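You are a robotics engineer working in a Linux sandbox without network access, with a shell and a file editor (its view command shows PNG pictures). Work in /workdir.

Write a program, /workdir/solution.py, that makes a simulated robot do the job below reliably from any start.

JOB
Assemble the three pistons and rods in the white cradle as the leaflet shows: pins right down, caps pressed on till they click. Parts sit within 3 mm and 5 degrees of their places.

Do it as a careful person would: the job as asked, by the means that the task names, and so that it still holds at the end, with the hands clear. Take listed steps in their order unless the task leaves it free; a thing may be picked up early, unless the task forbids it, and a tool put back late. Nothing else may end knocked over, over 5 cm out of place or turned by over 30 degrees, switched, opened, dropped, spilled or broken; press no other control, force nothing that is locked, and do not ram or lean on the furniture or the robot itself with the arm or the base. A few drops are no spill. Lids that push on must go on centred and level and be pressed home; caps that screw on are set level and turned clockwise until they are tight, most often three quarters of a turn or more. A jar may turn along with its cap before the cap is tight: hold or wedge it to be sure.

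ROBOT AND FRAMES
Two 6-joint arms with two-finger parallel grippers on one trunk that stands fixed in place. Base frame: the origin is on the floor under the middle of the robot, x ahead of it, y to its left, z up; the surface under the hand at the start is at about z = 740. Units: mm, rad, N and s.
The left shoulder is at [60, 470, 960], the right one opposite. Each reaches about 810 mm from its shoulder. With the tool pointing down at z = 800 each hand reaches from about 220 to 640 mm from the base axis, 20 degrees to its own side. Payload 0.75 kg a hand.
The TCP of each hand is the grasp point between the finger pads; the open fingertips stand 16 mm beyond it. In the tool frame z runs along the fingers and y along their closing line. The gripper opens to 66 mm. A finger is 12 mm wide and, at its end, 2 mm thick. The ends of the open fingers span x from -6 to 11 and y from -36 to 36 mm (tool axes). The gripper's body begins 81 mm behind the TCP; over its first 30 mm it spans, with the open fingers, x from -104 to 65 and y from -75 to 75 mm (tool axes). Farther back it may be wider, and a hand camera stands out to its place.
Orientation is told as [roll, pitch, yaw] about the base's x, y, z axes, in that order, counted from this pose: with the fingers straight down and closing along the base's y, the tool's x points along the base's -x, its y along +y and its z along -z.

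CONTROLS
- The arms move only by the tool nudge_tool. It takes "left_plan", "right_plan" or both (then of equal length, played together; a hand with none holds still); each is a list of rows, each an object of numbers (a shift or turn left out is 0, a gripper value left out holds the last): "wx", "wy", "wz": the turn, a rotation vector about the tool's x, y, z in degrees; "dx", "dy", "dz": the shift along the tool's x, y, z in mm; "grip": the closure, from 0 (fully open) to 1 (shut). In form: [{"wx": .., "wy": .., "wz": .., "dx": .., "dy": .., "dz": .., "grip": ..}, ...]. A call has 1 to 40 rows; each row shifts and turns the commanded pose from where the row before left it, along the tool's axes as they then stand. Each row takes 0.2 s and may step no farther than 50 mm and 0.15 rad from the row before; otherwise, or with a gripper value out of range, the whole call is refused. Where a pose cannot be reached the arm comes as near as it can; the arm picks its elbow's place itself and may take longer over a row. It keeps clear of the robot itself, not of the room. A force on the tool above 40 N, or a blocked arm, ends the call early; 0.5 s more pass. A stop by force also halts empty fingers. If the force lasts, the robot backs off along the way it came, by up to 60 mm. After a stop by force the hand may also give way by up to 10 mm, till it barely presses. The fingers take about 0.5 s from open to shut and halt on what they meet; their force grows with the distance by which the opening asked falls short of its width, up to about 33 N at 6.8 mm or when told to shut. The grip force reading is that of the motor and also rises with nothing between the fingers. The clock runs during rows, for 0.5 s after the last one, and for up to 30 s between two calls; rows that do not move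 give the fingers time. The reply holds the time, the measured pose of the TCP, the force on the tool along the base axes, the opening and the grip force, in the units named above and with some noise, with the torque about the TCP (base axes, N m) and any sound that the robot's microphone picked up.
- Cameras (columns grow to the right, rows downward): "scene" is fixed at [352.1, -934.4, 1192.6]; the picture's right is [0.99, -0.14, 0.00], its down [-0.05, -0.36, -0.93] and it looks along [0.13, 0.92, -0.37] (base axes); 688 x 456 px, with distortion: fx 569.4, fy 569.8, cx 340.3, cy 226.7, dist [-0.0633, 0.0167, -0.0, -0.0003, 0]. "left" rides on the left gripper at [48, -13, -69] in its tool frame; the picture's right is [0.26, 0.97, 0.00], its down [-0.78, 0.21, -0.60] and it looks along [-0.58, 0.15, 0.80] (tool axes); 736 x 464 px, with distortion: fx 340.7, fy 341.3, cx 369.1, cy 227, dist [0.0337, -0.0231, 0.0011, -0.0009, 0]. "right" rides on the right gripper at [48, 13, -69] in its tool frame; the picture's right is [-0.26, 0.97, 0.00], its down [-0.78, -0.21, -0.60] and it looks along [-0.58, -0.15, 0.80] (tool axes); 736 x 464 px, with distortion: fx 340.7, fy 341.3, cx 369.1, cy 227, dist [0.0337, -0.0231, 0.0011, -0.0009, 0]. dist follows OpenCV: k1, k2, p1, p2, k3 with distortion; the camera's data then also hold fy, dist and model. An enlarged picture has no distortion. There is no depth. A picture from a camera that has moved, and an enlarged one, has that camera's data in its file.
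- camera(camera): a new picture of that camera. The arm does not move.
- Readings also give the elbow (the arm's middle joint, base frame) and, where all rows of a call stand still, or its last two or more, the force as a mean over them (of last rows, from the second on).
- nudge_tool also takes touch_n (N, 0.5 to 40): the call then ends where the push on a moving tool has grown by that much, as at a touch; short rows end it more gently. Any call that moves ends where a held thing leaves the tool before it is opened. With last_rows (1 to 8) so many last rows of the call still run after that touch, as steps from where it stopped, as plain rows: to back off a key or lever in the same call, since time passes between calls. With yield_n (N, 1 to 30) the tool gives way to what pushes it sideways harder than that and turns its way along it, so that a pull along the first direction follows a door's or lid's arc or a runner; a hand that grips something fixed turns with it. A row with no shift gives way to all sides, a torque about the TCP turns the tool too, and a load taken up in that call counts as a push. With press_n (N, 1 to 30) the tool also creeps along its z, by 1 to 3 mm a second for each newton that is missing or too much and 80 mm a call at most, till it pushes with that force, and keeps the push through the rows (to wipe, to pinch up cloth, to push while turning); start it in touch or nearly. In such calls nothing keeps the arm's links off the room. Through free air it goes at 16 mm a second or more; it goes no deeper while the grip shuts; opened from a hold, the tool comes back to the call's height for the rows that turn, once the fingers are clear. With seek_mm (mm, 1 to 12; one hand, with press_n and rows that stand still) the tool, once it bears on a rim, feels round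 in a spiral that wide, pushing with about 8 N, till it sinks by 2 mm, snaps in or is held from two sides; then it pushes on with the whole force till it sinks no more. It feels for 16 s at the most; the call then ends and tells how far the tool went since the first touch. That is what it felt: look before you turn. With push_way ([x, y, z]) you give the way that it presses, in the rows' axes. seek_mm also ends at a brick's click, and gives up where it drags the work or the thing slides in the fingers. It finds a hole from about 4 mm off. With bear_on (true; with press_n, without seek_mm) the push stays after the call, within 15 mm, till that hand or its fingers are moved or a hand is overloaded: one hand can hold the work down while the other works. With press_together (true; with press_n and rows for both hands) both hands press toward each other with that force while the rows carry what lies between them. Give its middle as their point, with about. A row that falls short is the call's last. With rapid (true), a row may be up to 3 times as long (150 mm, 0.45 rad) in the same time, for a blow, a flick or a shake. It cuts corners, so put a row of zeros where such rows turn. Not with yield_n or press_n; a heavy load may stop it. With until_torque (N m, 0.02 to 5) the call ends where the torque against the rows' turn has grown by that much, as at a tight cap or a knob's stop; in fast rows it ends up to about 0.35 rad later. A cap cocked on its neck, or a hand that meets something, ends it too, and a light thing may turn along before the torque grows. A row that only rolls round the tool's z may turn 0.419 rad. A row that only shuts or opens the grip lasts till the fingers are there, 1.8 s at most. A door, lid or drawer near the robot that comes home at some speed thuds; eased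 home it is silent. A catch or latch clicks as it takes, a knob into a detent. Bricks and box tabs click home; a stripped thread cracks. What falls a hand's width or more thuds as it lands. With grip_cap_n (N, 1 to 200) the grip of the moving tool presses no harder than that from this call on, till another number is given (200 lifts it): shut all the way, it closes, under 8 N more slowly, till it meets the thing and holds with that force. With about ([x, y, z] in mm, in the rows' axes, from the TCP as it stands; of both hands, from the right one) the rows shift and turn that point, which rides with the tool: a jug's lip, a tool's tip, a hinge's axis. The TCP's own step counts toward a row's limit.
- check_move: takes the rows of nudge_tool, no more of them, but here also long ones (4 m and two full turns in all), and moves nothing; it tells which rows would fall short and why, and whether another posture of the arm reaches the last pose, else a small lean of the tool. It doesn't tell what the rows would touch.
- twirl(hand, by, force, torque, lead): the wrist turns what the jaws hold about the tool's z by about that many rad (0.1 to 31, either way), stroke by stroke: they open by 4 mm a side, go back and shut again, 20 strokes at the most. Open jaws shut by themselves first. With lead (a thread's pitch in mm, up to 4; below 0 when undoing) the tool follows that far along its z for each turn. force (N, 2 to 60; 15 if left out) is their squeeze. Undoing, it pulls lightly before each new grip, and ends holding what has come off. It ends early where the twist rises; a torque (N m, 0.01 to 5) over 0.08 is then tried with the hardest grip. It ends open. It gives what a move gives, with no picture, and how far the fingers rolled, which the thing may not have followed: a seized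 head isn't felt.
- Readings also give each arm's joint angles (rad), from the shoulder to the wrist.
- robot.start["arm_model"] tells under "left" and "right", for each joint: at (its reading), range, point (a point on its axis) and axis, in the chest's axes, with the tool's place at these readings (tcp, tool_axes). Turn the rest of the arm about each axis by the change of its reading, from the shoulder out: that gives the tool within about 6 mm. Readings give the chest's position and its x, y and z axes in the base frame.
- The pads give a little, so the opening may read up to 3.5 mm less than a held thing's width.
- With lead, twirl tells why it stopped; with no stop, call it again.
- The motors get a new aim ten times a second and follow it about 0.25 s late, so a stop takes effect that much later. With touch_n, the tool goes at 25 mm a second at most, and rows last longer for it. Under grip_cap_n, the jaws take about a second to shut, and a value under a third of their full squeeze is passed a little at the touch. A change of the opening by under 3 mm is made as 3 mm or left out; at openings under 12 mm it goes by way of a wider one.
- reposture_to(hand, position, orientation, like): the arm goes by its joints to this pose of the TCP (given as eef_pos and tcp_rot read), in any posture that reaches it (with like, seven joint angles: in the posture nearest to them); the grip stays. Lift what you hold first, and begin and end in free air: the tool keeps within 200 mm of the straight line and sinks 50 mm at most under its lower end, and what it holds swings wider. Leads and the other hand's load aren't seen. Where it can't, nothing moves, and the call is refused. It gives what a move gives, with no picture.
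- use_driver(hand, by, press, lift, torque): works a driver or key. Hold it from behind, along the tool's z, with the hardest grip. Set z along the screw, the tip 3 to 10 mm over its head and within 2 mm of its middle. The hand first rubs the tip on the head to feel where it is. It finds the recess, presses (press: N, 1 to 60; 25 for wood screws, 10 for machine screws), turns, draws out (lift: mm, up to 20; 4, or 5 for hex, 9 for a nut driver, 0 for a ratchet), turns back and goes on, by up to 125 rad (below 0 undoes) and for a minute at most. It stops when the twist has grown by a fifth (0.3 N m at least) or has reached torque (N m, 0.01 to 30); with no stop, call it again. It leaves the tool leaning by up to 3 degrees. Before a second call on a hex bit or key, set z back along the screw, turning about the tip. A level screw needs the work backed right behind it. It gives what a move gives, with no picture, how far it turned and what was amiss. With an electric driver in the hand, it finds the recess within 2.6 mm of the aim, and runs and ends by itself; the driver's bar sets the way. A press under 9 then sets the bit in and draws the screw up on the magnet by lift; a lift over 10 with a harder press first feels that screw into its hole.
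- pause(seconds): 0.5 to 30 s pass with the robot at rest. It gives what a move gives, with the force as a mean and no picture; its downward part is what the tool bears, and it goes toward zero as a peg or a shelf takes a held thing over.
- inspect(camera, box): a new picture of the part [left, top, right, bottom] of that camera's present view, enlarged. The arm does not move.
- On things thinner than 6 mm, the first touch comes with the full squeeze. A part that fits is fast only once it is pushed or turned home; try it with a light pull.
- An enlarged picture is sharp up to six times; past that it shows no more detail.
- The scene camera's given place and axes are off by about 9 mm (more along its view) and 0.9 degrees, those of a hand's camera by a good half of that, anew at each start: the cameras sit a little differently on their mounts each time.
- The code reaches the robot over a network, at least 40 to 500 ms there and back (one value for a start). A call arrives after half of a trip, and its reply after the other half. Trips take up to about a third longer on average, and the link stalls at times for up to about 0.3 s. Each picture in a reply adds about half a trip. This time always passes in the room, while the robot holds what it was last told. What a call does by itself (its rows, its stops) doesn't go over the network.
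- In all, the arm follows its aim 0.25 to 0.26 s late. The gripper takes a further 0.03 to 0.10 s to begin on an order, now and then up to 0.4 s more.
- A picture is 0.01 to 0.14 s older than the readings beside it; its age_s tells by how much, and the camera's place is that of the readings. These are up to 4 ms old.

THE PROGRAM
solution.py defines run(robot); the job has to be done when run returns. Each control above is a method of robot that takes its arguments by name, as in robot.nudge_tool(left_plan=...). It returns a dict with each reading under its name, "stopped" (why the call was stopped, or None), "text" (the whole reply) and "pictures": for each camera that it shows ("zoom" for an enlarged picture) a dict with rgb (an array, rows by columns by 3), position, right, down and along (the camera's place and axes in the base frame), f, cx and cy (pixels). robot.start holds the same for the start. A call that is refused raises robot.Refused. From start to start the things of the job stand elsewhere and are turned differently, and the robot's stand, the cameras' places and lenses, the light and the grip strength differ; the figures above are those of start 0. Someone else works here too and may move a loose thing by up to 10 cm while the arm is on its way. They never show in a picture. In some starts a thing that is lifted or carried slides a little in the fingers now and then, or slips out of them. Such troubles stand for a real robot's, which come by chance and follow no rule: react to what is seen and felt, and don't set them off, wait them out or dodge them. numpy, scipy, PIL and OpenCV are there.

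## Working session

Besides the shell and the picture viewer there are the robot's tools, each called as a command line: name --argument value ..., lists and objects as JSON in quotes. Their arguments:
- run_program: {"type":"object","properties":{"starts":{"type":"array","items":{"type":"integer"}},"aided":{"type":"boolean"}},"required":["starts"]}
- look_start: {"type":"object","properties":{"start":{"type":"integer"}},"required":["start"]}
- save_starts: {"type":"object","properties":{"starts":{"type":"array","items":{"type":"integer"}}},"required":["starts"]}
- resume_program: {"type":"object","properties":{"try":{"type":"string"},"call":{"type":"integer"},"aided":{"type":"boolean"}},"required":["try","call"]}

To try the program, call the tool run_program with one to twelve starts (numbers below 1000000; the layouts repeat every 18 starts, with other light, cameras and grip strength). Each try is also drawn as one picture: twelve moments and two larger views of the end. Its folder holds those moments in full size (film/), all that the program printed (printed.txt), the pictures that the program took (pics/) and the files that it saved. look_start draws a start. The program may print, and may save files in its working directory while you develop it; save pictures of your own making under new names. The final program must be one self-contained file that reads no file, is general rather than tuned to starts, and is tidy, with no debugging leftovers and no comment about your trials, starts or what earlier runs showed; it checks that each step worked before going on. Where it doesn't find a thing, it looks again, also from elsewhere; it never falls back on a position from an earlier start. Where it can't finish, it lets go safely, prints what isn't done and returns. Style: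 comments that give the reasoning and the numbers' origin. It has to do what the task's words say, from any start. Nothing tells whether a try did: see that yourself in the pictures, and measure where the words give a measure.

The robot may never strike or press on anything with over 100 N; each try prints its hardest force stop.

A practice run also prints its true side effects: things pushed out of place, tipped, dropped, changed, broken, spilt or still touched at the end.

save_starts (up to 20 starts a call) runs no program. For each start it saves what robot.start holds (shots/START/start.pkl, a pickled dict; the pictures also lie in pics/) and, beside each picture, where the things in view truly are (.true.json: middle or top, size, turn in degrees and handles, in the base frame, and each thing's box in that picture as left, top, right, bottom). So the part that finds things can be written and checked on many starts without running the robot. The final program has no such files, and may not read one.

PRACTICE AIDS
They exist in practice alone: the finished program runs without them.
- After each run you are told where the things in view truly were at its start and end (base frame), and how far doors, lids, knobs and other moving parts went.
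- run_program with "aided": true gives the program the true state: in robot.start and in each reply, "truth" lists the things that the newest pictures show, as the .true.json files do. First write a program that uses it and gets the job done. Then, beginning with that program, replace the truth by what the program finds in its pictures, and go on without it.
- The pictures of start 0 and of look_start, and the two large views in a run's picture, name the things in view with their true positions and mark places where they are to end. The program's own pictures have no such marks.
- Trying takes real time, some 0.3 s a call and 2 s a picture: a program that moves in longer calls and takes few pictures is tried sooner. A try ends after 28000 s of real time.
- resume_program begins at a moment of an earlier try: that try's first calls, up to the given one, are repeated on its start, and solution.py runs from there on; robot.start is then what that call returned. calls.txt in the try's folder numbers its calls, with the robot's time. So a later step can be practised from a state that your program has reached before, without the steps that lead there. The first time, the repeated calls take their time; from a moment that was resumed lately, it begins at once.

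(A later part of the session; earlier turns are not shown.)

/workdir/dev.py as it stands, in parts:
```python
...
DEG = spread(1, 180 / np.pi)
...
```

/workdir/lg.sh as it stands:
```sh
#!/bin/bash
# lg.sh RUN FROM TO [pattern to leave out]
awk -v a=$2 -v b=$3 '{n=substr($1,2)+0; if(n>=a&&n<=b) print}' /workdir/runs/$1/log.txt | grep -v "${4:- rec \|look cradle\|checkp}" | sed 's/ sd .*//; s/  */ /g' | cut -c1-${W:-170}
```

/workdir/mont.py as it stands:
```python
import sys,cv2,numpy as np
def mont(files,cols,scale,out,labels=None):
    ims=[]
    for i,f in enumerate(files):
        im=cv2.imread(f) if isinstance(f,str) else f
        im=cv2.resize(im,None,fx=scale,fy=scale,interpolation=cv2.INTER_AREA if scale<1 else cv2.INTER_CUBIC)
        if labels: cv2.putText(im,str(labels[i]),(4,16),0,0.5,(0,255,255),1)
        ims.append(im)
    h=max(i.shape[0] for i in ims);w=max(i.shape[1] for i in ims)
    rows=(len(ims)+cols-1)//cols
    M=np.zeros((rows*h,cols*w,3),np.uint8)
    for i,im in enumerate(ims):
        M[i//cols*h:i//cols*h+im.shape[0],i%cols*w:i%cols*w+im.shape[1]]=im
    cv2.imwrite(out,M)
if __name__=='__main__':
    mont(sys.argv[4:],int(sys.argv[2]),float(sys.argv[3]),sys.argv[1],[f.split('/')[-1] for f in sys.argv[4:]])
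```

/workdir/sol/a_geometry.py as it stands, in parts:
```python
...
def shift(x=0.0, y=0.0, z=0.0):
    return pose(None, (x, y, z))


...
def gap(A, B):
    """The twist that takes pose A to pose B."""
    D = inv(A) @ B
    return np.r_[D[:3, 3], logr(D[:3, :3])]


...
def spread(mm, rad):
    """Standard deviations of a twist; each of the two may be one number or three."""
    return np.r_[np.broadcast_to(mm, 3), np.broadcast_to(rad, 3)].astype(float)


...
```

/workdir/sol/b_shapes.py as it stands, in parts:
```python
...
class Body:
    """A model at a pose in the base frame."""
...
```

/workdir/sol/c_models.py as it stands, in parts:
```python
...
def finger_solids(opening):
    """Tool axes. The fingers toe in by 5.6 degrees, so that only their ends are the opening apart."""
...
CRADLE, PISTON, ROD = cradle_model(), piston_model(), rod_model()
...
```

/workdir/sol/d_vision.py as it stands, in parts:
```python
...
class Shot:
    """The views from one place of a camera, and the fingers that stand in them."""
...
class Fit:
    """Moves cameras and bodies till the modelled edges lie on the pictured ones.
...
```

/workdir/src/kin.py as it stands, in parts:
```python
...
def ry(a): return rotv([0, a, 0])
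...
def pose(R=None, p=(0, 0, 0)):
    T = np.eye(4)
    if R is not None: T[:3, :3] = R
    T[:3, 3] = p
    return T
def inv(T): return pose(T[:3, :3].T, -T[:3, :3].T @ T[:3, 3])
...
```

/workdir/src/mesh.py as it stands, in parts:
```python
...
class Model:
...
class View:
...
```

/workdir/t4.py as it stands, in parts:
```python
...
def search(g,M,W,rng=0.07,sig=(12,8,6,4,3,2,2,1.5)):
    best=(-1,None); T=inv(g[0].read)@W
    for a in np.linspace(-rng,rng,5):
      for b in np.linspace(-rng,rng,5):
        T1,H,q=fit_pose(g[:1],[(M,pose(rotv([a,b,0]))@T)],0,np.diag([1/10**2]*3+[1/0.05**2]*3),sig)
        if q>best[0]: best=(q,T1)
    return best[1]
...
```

View /tmp/m.png

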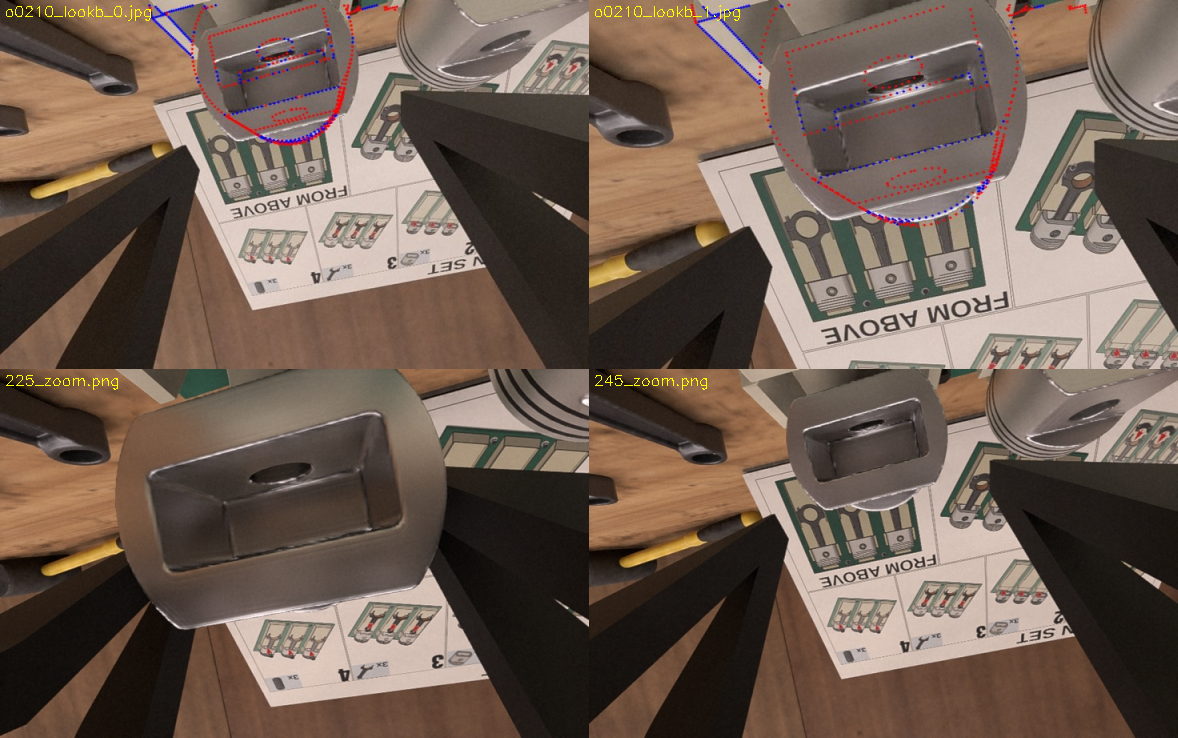

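```bash
cd /workdir && ls runs/034_start6/film; ls runs/034_start6 | grep -v '^o0' ; cat runs/034_start6/printed.txt | head
```

```text
00_0s.png
01_29s.png
02_55s.png
03_84s.png
04_109s.png
05_141s.png
06_189s.png
07_240s.png
08_301s.png
09_377s.png
10_466s.png
11_558s.png
calls.txt
ck_0067_survey.pkl
ck_0122_piston0.pkl
ck_0151_piston1.pkl
film
film.png
log.txt
look0181.pkl
look0210.pkl
pics
printed.txt
solution.py
FAILED the piston for lane -1 could not be put in its place
[313] 520 18 []
```

View /workdir/runs/034_start6/film.png

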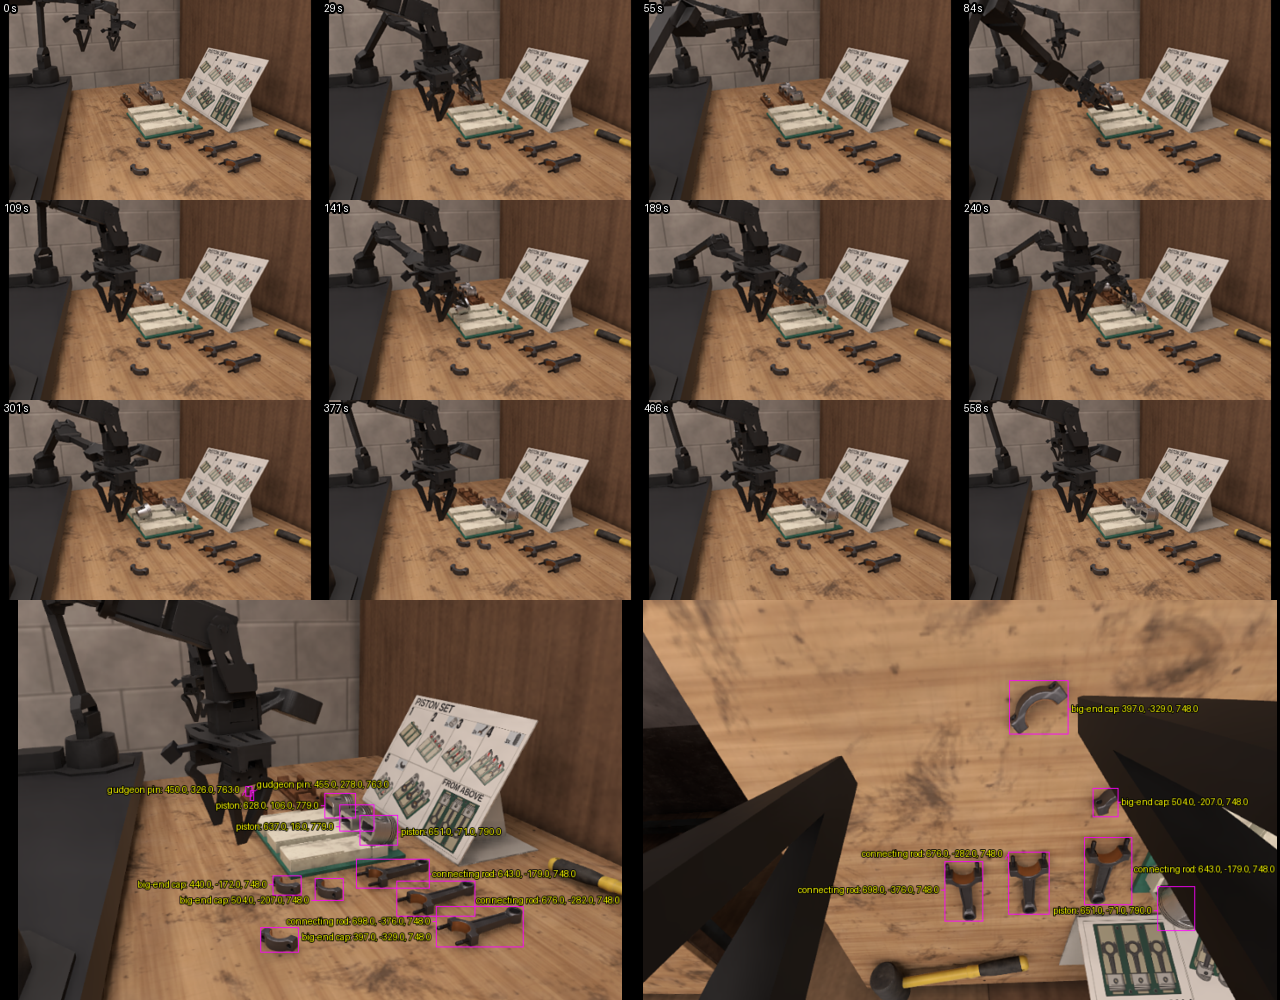

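```bash
cd /workdir && cat lab2.py sim.py t22.py; cat > t30.py <<'E'
from lab2 import *
import pickle,sys
S=pickle.load(open('runs/034_start6/look0210.pkl','rb'))
d=S['shots'][0]
shot=Shot(d['pose'],[View(v) for v in d['views']],(Model(finger_solids(d['opening'])),inv(d['mount'])))
cr=Body(CRADLE,S['bodies'][0][2]); T0=S['bodies'][1][1]
res=[]
for a in np.arange(-0.7,0.71,0.1):
    for T in search(shot,PISTON,[shift(z=11)@T0@shift(26)@pose(ry(a))@shift(-26)],15,[cr],1):
        b=Body(PISTON,T); f=Fit([shot],{b:spread(6,0.15)},[],[cr,b],3.0)
        print(round(a,1),round(f.share[b],2),gap(T0,b.pose)*DEG,b.middle)
E
python3 t30.py
```

```text
import glob,json,os,pickle,sys,time
for f in sorted(glob.glob('/workdir/sol/[a-y]_*.py')): exec(compile(open(f).read(),f,'exec'))
from mont import mont
np.set_printoptions(precision=2,suppress=True,linewidth=170)
def loadpic(f):
    c=json.load(open(f.replace('.png','.json'))); c['rgb']=cv2.imread(f)[...,::-1]
    if 'dist' in c:
        K=np.array([[c['f'],0,c['cx']],[0,c['fy'],c['cy']],[0,0,1]]); K2=K.copy(); K2[1,1]=c['f']
        c['rgb']=cv2.undistort(np.ascontiguousarray(c['rgb']),K,np.array(c['dist']),None,K2)
    return c
def campose(c): return pose(Rotation.from_matrix(np.c_[c['right'],c['down'],c['along']]).as_matrix(),c['position'])
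def overlay(fit,gamma=0.8):
    ims={}
    for (shot,view,body,o),(J,r,w) in zip(fit.outlines,fit.last):
        im=ims.setdefault(id(view),np.ascontiguousarray((255*np.clip(view.rgb/255,0,1)**gamma).astype(np.uint8)[...,::-1]))
        uv=view.project(apply(inv(shot.pose)@body.pose,o.points))
        for u,ok in zip(uv,(w>0.15)&(np.abs(r)<1.5)): cv2.circle(im,tuple((u*16).astype(int)),16,(255,0,0) if ok else (0,0,255),-1,cv2.LINE_AA,4)
    return list(ims.values())
def unpack(d):
    return Shot(d['pose'].copy(),[View(v) for v in d['views']],(Model(finger_solids(d['opening'])),inv(d['mount'])))
import solution as S, pickle, time, numpy as np
from solution import *
L=pickle.load(open('/workdir/layouts.pkl','rb'))
class R: start=pickle.load(open('/workdir/shots/0/start.pkl','rb'))
S.log=lambda *a: None
def make(s):
    cell=restore(Job,R,'/workdir/runs/023_start0/ck_0069_survey.pkl'); o,yaw,T=L[s]
    for a in cell.arms: a.offset=np.zeros(6)
    cell.place_cradle(pose(rz(yaw),(*o,TABLE))); cell.parts=[]; cell.racks=[]
    for t in T:
        k={'piston':PISTONS,'connecting rod':RODS,'gudgeon pin':PINS,'big-end cap':CAPS}.get(t['name'])
        if k:
            P=pose(rz(np.radians(t['yaw']+90)),t['centre'])@shift(*-k.model.middle); cell.parts.append(Part(k,P))
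            if k is PISTONS: cell.racks.append(Body(PISTON_RACK,P))
            if k is PINS: cell.racks.append(Body(PIN_RACK,P))
    return cell
from sim import *
for s in range(18):
    cell=make(s); line='%2d'%s
    for kind,lanes in ((PISTONS,(0,1,-1)),(RODS,(1,-1,0)),(PINS,(1,-1,0)),(CAPS,(1,-1,0))):
      ps=sorted([p for p in cell.parts if p.kind is kind],key=lambda p:abs(p.middle[1])); line+=' |'
      for part,lane in zip(ps,lanes):
        line+=' '
        for _ in range(2):
            goals=cell.goals(kind,lane); m,arm,g,goal=cell.plan(part,goals); line+='%s%02d/%s,'%(arm.name[0].upper() if arm else '?',m*100,desc(g[0]).split('lean')[1][:3].strip() if g else '')
            part.pose=goal
            if any(goal is q for q,_ in goals): break
        part.pose=cell.home(kind,lane); part.lane=lane
    print(line)Traceback (most recent call last):
  File "/workdir/t30.py", line 11, in <module>
    print(round(a,1),round(f.share[b],2),gap(T0,b.pose)*DEG,b.middle)
                                                        ^^^
NameError: name 'DEG' is not defined
```

```bash
cd /workdir && echo 'DEG = spread(1, 180 / np.pi)
def NOTE(*a): pass' >> lab2.py && python3 t30.py
```

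```text
-0.7 0.29 [  5.6   -0.99 -13.36  -1.96 -36.77   0.75] [648.43 -69.73 778.7 ]
-0.6 0.3 [  3.37  -0.64 -12.73  -1.42 -34.72   0.14] [646.75 -69.91 778.6 ]
-0.5 0.32 [  2.57   2.    14.46  -1.48 -31.3    0.89] [646.54 -67.06 804.49]
-0.4 0.23 [  2.79   1.64  -8.41   4.53 -22.72  -0.54] [648.6  -68.29 778.16]
-0.3 0.24 [  1.72   0.01  -6.67   0.5  -19.04   1.11] [648.18 -68.89 778.37]
-0.2 0.2 [  3.02   2.62  -1.62   0.93 -12.24  -1.98] [650.16 -67.44 780.45]
-0.1 0.26 [-0.17 10.65  0.86 -1.27 -6.26  1.26] [646.36 -58.25 780.32]
-0.0 0.33 [-3.73  7.69 10.29 -1.33 -0.31  0.17] [643.38 -62.1  787.07]
0.1 0.37 [ 3.15  2.71 14.13  2.01  7.71  1.27] [650.47 -65.77 787.28]
0.2 0.76 [ 4.39  2.65 17.53 -1.68 12.03  0.71] [651.43 -66.12 788.75]
0.3 0.71 [ 4.66  2.86 17.52 -1.93 14.99  0.31] [651.39 -66.12 787.43]
0.4 0.62 [ 3.79  2.65 18.19 -1.49 25.54  0.78] [648.88 -66.43 783.65]
0.5 0.59 [ 6.25  2.98 17.57 -1.57 25.74  0.78] [651.26 -65.84 782.95]
0.6 0.56 [ 5.8   2.86 17.8  -1.49 28.07  1.52] [650.31 -65.75 782.24]
0.7 0.39 [ 3.36  2.45 19.3  -1.42 43.36  1.09] [643.96 -67.14 778.17]
```

```bash
cd /workdir && for r in runs/02[4-9]* runs/03*; do [ -f $r/log.txt ] && grep -h -A3 "\] over \|\] down " $r/log.txt | grep "over\|down\|look piston" | sed "s/ sd .*//; s/  */ /g; s/shown.*moved//" | awk -v r=${r#runs/} '{printf "%s ", $0; if ($2=="look") print r}' ; done | cut -c1-230
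```

```text
[115] over [ 1.34 0.41 4.88 0.84 -0.39 -0.41] [124] down [ 0.72 1.95 -6.26 1.86 0.34 -1.31] [129] look piston share 0.73  [-0.4 0.7 0.45 0.22 -0.09 -0.56] 024_start0
[151] over [ 1.14 -0.13 10.55 0.23 -0.09 -0.18] [157] down [ 1.39 -1.51 0.93 -0.02 -0.38 -0.45] [162] look piston share 0.74  [ 0.68 -0.88 0.88 -0.15 -0.16 -0.05] 024_start0
[209] over [ 1.36 -0.35 7.44 -0.62 -0.42 0.61] [214] down [ 1.04 -0.05 -3.25 -0.51 -0.53 0.55] [219] look piston share 0.73  [0.44 0.3 1.25 0.07 0.06 0.1 ] 024_start0
[117] over [ 0.89 2.3 10.49 -0.39 0.68 0.78] [123] down -1 [1.18 2.2 0.98 0.03 0.41 0.89] [128] look piston share 0.75  [-0.9 0.09 0.03 0.19 0.18 0.33] 034_start1
[177] over [ 0.57 0.02 13.11 -0.35 -0.08 -0.11] [184] down -1 [ 0.88 -3.45 2.51 -0.69 -0.37 -0.99] [189] look piston share 0.83  [-0.16 -1.21 0.16 0.91 0.4 0.52] 034_start1
[239] over [0.46 2.38 9.65 0.08 0.92 1.06] [244] down -1 [1.41 2.9 2.48 0.49 0.82 1.45] [249] look piston share 0.77  [ 0.3 -0.91 -0.35 0.48 -0.09 1.29] 034_start1
[135] over [-0.42 0.45 7.89 0.07 0.2 1.29] [140] down -1 [-0.71 1.29 1.33 0.14 0.36 1.38] [145] look piston share 0.82  [-0.14 1.93 0.92 -0.82 1.26 -1.74] 034_start11
[194] over [ 0.78 -0.63 13.14 -0.18 0.19 0.03] [204] down -1 [ 1.08 -1.05 0.63 -0.02 -0.44 0.58] [209] look piston share 0.76  [ 0.17 -0.72 -0.22 0.2 -0.47 -0.21] 034_start11
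[261] over [-0.54 2.22 9.42 0.19 0.47 1.12] [265] down -1 [-0.6 2.3 2.18 0.36 0.56 1.63] [270] look piston share 0.79  [-0.98 -0.1 -0.13 -0.68 -0.44 1.13] 034_start11
[113] over [ 1.16 -0.08 13.26 -0.01 0.15 -0.02] [124] down -1 [ 1.07 1.16 0.02 -0.11 0.02 0.05] [128] look piston share 0.76  [0.27 0.9 0.11 0.12 0.31 0. ] 034_start2
[153] over [ 1.29 -1.24 12.88 -0.3 0.39 -0.08] [156] down -1 [ 2.75 -4.49 13.98 -0.47 -0.54 -0.48] [161] look piston share 0.82  [ 0.31 1.13 0.43 -0.61 0.52 -0.73] 034_start2
[212] over [ 0.32 1.8 10.95 -0.12 0.4 0.91] [219] down -1 [ 1.35 1.78 1.17 -0.07 0.38 1.39] [224] look piston share 0.75  [ 1. 0.43 -2.37 0.25 -1.61 0.21] 034_start2
[249] over [0.52 0.62 8.81 0.2 0.71 0.16] [259] down -1 [ 0.48 0.81 -0.66 0.16 0.78 0.33] [264] look piston share 0.79  [ 0.3 0.27 -0.31 -0.23 -0.39 -0.07] 034_start2
[113] over [ 0.91 0.35 13.37 0.21 0.49 -0.36] [117] down 5 [ 0.57 0.45 2.71 0.52 0.68 -0.36] [122] look piston share 0.69  [-0.33 -0.98 -0.04 0.48 0.24 0.74] 034_start6
[142] over [ 0.69 0.43 12.19 0.18 0.39 -0.2 ] [147] down -1 [ 1. 0.03 -0.67 0.09 0.37 -0.37] [151] look piston share 0.80  [ 0.18 0.99 0.01 -0.38 0.35 -0.95] 034_start6
[202] over [ 1.82 2.04 13.64 0.33 -0.12 1.29] [205] down -1 [ 3.32 1.92 9.17 0.14 -0.84 1.63] [210] look piston share 0.24  [ 0.07 -0.72 0.39 -0.7 -1.45 0.16] 034_start6
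```

```bash
cd /workdir && grep -n "plan pin\|TROUBLE\|checkpoint" runs/034_start1/log.txt | cut -c1-120 | head -40; W=110 ./lg.sh 034_start1 480 700 | grep -B7 -A12 "^\[[0-9]*\] pin " | grep -v "^--\|hold\|TEXT" | head -120
```

```text
40:[69] checkpoint survey
97:[128] checkpoint piston0
156:[189] checkpoint piston1
213:[249] checkpoint piston-1
277:[313] checkpoint rod1
317:[350] checkpoint rod-1
398:[424] checkpoint rod0
400:[424] plan pin 1 0.97 left x  4 z 10 lean 60 roll  0 [22.6 89.7 56.7] [0. 0. 0.]
409:[435] TROUBLE the fingers did not close on the pin as they should
411:[435] plan pin 1 0.97 left x  4 z 10 lean 60 roll  0 [22.6 89.7 56.7] [0. 0. 0.]
454:[474] checkpoint pin1
456:[474] plan pin -1 0.72 left x  3 z  9 lean 40 roll  0 [-150.5   -0.    51.1] [0. 0. 0.]
479:[497] plan pin -1 1.08 right x -3 z  9 lean-35 roll  0 [ 23.6 -90.4  56.7] [0. 0. 0.]
512:[532] TROUBLE the pin did not go into its hole
522:[543] plan pin -1 1.08 right x -3 z  9 lean-35 roll  0 [ 25.2 -90.6  56.7] [0. 0. 0.]
554:[573] TROUBLE the pin did not go into its hole
564:[584] plan pin -1 1.07 right x -3 z  9 lean-35 roll  0 [ 26.5 -89.8  56.7] [0. 0. 0.]
595:[613] TROUBLE the pin did not go into its hole
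605:[624] plan pin -1 1.07 right x -3 z  9 lean-35 roll  0 [ 26.6 -89.3  56.7] [0. 0. 0.]
640:[657] TROUBLE the pin did not go into its hole
650:[668] plan pin -1 1.07 right x -3 z  9 lean-35 roll  0 [ 27.5 -89.2  56.7] [0. 0. 0.]
690:[707] checkpoint pin-1
692:[707] plan pin 0 0.7 left x -3 z  9 lean-40 roll  0 [-150.5   -0.    51.1] [0. 0. 0.]
714:[732] plan pin 0 1.06 right x  4 z 10 lean 60 roll  0 [21.8 -0.6 56.7] [0. 0. 0.]
784:[788] checkpoint pin0
873:[866] checkpoint cap1
930:[921] checkpoint cap-1
1004:[993] checkpoint cap0
[518] creep [ 0. -0. -2.23] [ 2.27 -1.9 -6. ] 0.9
[519] creep [ 1.18 -1.24 -3.77] [ 3.28 -0.82 0.25] -0.3
[520] creep [ 2.3 -0.58 0. ] [ 0.7 -0.69 0.05] -0.1
[523] look pin share 0.86 shown 372 [ 636.9 -133.2 823.3] [ -0.2 -0.4 -178.6] moved [-0.02 -0.29 0.7 -0. -0.02
[523] look piston share 0.92 shown 1556 [ 615.6 -134.7 778.5] [ 0.6 -0. 2.6] moved [-0.12 0.06 -0.03 -0. 0.02 
[523] pin [-0.8 0.51 25.65] [ 636.9 -133.5 822.5] [ -0.2 -0.4 -178.5]
[524] creep [ 0. -0. -2.08] [ 0.48 -0.56 -2.97] 0.8
[525] creep [ 0. -0. -2.08] [-0.59 -1.28 -2.35] 2.3
[526] creep [-0. -0.9 -1.65] [-0.98 -1.39 -1.59] 3.3
[527] creep [-0. -0.97 -1.11] [-1.6 -0.06 -0.67] 3.4
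[527] pin [ 1.35 0.87 22.17] [ 638.9 -133.2 819. ] [ -0.3 -0.2 -178.4]
[528] creep [-0. -0. -2.69] [ -2.67 -0.2 -24.09] 2.7
[529] creep [-0. -0. -5.29] [ -3.1 0.33 -21.09] 5.0
[530] creep [-0. 0. -4.98] [ -4.42 0.64 -20.75] 9.7
[531] creep [-3.53 0. -7.33] [ -5.52 0.92 -20.54] 17.1
[531] pin [ 5.22 2.01 18.54] [ 642.2 -132.3 815.4] [ -0.9 1.6 -178.1]
[532] TROUBLE the pin did not go into its hole
[535] creep [ 0. -0. -2.13] [ 2.81 -0.59 -6.11] -0.4
[536] creep [ 1.24 -0. -1.85] [ 2.61 -0.53 -4.2 ] -0.1
[537] creep [ 1.82 -0. -2.07] [ 0.02 -1.17 -1.87] -0.6
[538] creep [ 0. -0.82 -1.31] [-0.62 -1.35 -0.67] -0.6
[539] creep [-0. -0.95 -0. ] [-0.76 0.16 -0.58] -0.8
[539] lowered [-0.5 -0.59 -0.12 -0.04 -0.28 0.05]
[543] look pin share 0.85 shown 291 [460.2 -46.6 787.7] [ -0.1 0.1 166.3] moved [ 0.36 0.22 -3.75 -0.02 0.5 0.
[543] sits pin -1 [-175.52 90.95 8.49 -0. -0.23 0. ]
[543] plan pin -1 1.08 right x -3 z 9 lean-35 roll 0 [ 25.2 -90.6 56.7] [0. 0. 0.]
[546] look pin share 0.86 shown 300 [460.2 -46. 788.1] [ -0.2 0.1 166.5] moved [-0.4 -0.13 -0.1 -0.04 -0.01 0.
[548] creep [ 1.17 -0. -2.05] [ 2.53 -0.61 -3.85] -0.3
[559] creep [ 1.46 0. -0. ] [ 4.41 1.15 -6.09] -0.8
[560] creep [ 0. -0. -2.75] [ 4.52 1.26 -2.75] -1.1
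[561] creep [ 3.06 0. -0. ] [ 0.65 1.12 -3.38] -1.2
[562] creep [ 0. 0. -2.37] [ 0.96 0.91 -0.54] -1.4
[565] look pin share 0.87 shown 366 [ 637.4 -134.8 822.8] [ 0.6 -0.4 -178.7] moved [0.09 0.17 0.1 0.41 0.13 0.
[565] look piston share 0.88 shown 1570 [ 615.8 -133.8 778.1] [0.6 0.2 2. ] moved [ 0.11 0.64 -0. -0.01 -0. -0
[565] pin [-0.51 -2.03 25.63] [ 637.5 -134.8 822.7] [ 0.6 -0.3 -178.8]
[566] creep [ 0.74 0.75 -2.07] [ 1.46 1.43 -1.84] 0.2
[567] creep [ 1.02 1. -1.29] [-1.7 1.44 -0.95] 0.2
[568] creep [-0. 1.01 -0. ] [-2.1 -0.8 -0.55] -0.6
[568] pin [ 1.4 1.75 22.05] [ 639.3 -131. 819.1] [ 0.5 -0.1 -178.6]
[569] creep [-0. -0. -2.67] [ -1.77 -0.78 -22.44] 1.0
[570] creep [-0. -0. -3.74] [ -2.62 -0.83 -21.58] 4.0
[571] creep [-0. -0. -5.54] [ -3.89 -0.46 -21.46] 9.5
[572] creep [-2.72 -0. -8.1 ] [ -7.43 0.29 -21.15] 17.7
[572] pin [ 6.53 3.55 19.15] [ 643.9 -129.4 816.2] [ -0.1 1.5 -178.8]
[573] TROUBLE the pin did not go into its hole
[576] creep [ 0. -0. -2.54] [ 2.27 -1.35 -7.87] 0.2
[577] creep [ 1.23 -0.53 -2.78] [ 0.11 -1.89 -4.79] -0.1
[578] creep [-0. -1.48 -2.24] [-0.4 -1.94 -3.26] 0.7
[579] creep [-0. -1.36 -2.28] [-0.31 0.44 -1.57] 1.2
[580] creep [-0. 0. -1.1] [-0.81 -0.02 -0.25] 0.9
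[580] lowered [-0.37 -0.72 -0.45 -0.33 -0.06 0.5 ]
[584] look pin share 0.88 shown 296 [459.2 -44.8 788. ] [ -0.2 0.1 166.9] moved [ 0.84 -0.84 -3.53 0.19 0.31 0
[584] sits pin -1 [-177.07 91.5 8.39 0.07 -0.27 0. ]
[584] plan pin -1 1.07 right x -3 z 9 lean-35 roll 0 [ 26.5 -89.8 56.7] [0. 0. 0.]
[587] look pin share 0.92 shown 300 [459.4 -45.1 788.5] [ -0.2 0.2 167.2] moved [-0.45 -0.05 -0. -0.11 0.09 0.
[589] creep [ 1.01 -0.5 -2.65] [ 2.1 -1.14 -5.03] -0.2
[600] creep [ 0. 0. -2.02] [ 3.37 1.98 -5.84] -0.5
[601] creep [ 1.61 0. -1.81] [ 2.28 1.84 -4.71] 0.2
[602] creep [ 1.4 1.14 -2.69] [ 0.98 1.56 -1.4 ] 0.0
[603] creep [ 0.69 1.09 -0. ] [ 0.4 -0.99 -1.32] -0.5
[606] look pin share 0.86 shown 365 [ 637.4 -131.7 823.5] [ 0.2 -0.2 -178.9] moved [-0.03 -0.11 -0.08 0.31 0.0
[606] look piston share 0.92 shown 1601 [ 616. -132.8 778.2] [0.5 0.2 1.3] moved [-0.18 0.33 0.01 0. -0.01 -0.
[606] pin [-0.62 0.5 26.24] [ 637.4 -132. 823.5] [ 0.2 -0.2 -179. ]
[607] creep [ 0. -0. -2.37] [-0.27 -0.91 -3.52] 1.1
[608] creep [-0. -0. -2.46] [-0.75 -0.99 -2.13] 2.2
[609] creep [-0. -0. -1.49] [-0.55 -0.84 0.09] 1.4
[609] pin [ 0.05 1.01 21.41] [ 638.1 -131.5 818.7] [ 0.1 -0.2 -179. ]
[610] creep [-0. -0. -2.93] [ -1.75 -1.68 -22.87] 2.4
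[611] creep [-0. -0. -5.31] [ -3.36 -1.93 -21.52] 6.4
[612] creep [-3.01 -6.96 -6.88] [ -4.95 -1.38 -20.8 ] 12.9
[612] pin [ 3.55 3.72 18.8 ] [ 641. -129. 816.1] [ -0.4 1.4 -178. ]
[613] TROUBLE the pin did not go into its hole
[616] creep [ 1.01 -0.51 -2.63] [ 2.73 -2.07 -7.87] -0.0
[617] creep [ 0.71 -1.05 -2.6 ] [ 0.77 -1.2 -4.75] -0.9
[618] creep [-0. -0. -2.12] [-0.02 -1.14 -3.01] -0.9
[619] creep [-0. -0.8 -2.11] [-0.2 -1.58 -0.9 ] -0.7
[620] creep [-0. -1.11 -0. ] [-0.14 -0.45 -0.6 ] -1.0
[620] lowered [ 0.33 -0.33 -0.1 -0.05 -0.08 0.32]
[624] look pin share 0.86 shown 298 [458.6 -45.2 788.2] [ -0.2 0.1 166.5] moved [ 0.53 -0.86 -3.86 -0.11 0.28 
[624] sits pin -1 [-177.68 90.75 8.4 0.1 -0.24 0. ]
[624] plan pin -1 1.07 right x -3 z 9 lean-35 roll 0 [ 26.6 -89.3 56.7] [0. 0. 0.]
[627] look pin share 0.88 shown 301 [459. -45.2 788.2] [ -0.3 0. 166.7] moved [-0.44 -0.07 -0.04 -0.04 -0.03 0
[629] creep [ 0.84 -0.73 -2.14] [ 2.77 -1.97 -5.64] -0.7
[644] creep [ 1.61 0.85 -2.32] [ 3.9 1.1 -5.4] 0.8
[645] creep [ 2.29 0. -3.08] [ 1.64 0.14 -2.09] 0.4
[646] creep [ 1.14 0. -1.46] [ 0.08 0.17 -0.49] 0.0
[649] look pin share 0.85 shown 369 [ 638.7 -131.9 822.4] [ 0.1 -0.5 -178.9] moved [-0.18 -0.51 0.09 -0.2 0.08
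[649] look piston share 0.92 shown 1595 [ 616.3 -132.6 778. ] [0.5 0.1 1.2] moved [-0.12 0.2 -0. -0.02 -0.02 -
[649] pin [ 0.35 0.28 25.57] [ 638.6 -132.3 822.3] [ 0.1 -0.5 -179. ]
[650] creep [-0. -0. -2.04] [-0.73 -0.1 -3.67] 1.7
[651] creep [-0. -0. -2.57] [-1.48 -0.23 -1.81] 2.4
[652] creep [-0. -0. -1.27] [-2.11 -0.54 -0.48] 2.5
[652] pin [ 1.54 1.54 21.98] [ 639.7 -131.1 818.7] [ -0. -0.3 -179. ]
[653] creep [-0. -0. -2.66] [ -2.14 -0.42 -22.28] 1.0
[654] creep [-0. -0. -3.62] [ -2.49 -0.49 -21.14] 3.5
[655] creep [-0. -0. -5.15] [ -3.83 0.62 -21.11] 8.7
[656] creep [-2.66 0.92 -7.79] [ -6.1 1.83 -20.93] 16.6
[656] pin [ 6.18 1.54 18.93] [ 643.8 -131.2 815.6] [ -0.4 1.5 -178.8]
[657] TROUBLE the pin did not go into its hole
[660] creep [ 1.03 -0.56 -2.27] [ 3.36 -2.2 -6.09] -0.4
[661] creep [ 1.3 -1.09 -1.55] [ 2.52 -0.96 -5.17] 0.3
[662] creep [ 1.49 -0. -2.91] [ 1.65 -1.16 -1.32] -0.2
[663] creep [ 1.15 -0.81 -0.93] [ 0.05 -1.36 -0.05] -0.5
[664] creep [ 0. -0.95 -0. ] [-0.78 1.1 -0.64] -0.6
[664] lowered [-1.34 -0.16 -0.05 0.26 -0.14 -0.38]
[668] look pin share 0.83 shown 295 [456.2 -46.7 787.9] [ -0.1 0. 166. ] moved [ 3.5 0.27 -3.88 -0.33 0.37 0.2
[668] sits pin -1 [-180.21 89.67 8.44 0.01 -0.24 -0. ]
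[668] plan pin -1 1.07 right x -3 z 9 lean-35 roll 0 [ 27.5 -89.2 56.7] [0. 0. 0.]
[671] look pin share 0.87 shown 301 [457.4 -46.2 788.2] [ -0.2 0.1 166.1] moved [-0.66 -0.17 -0.04 -0.05 0.03 
[673] creep [ 0.93 -0.7 -2.05] [ 3.06 -1.53 -5.39] -0.7
[684] look piston share 0.92 shown 975 [ 615.9 -133.1 778.2] [0.5 0.1 1.1] moved [-0.46 -0.55 -0.08 -0. 0.02 -
[686] creep [ 1.61 0. -0. ] [ 3.51 0.24 -4.34] 0.3
[687] creep [ 1.9 -0. -3.03] [ 1.42 0.34 -1.56] 0.4
[690] look pin share 0.84 shown 373 [ 637. -133.2 823.8] [ 0.5 -0.6 -178.7] moved [-0.08 -0.38 0.12 0.05 0.06 
[690] look piston share 0.95 shown 1521 [ 615.9 -132.6 778.1] [0.5 0.1 1.1] moved [ 0.01 0.56 -0.03 -0.01 -0.0
[690] pin [-0.95 -1.14 26.69] [ 637. -133.6 823.6] [ 0.6 -0.6 -178.9]
[691] creep [ 0. 0. -2.59] [ 1.15 0.28 -2.94] 0.2
[692] creep [ 0.8 0. -2.06] [ 1.25 0.07 -0.8 ] 0.4
[693] creep [ 0.88 0. -0. ] [ 0.36 0.28 -0.83] 0.4
[693] pin [-0.17 -0.42 22.33] [ 637.8 -132.9 819.3] [ 0.6 -0.7 -178.7]
```

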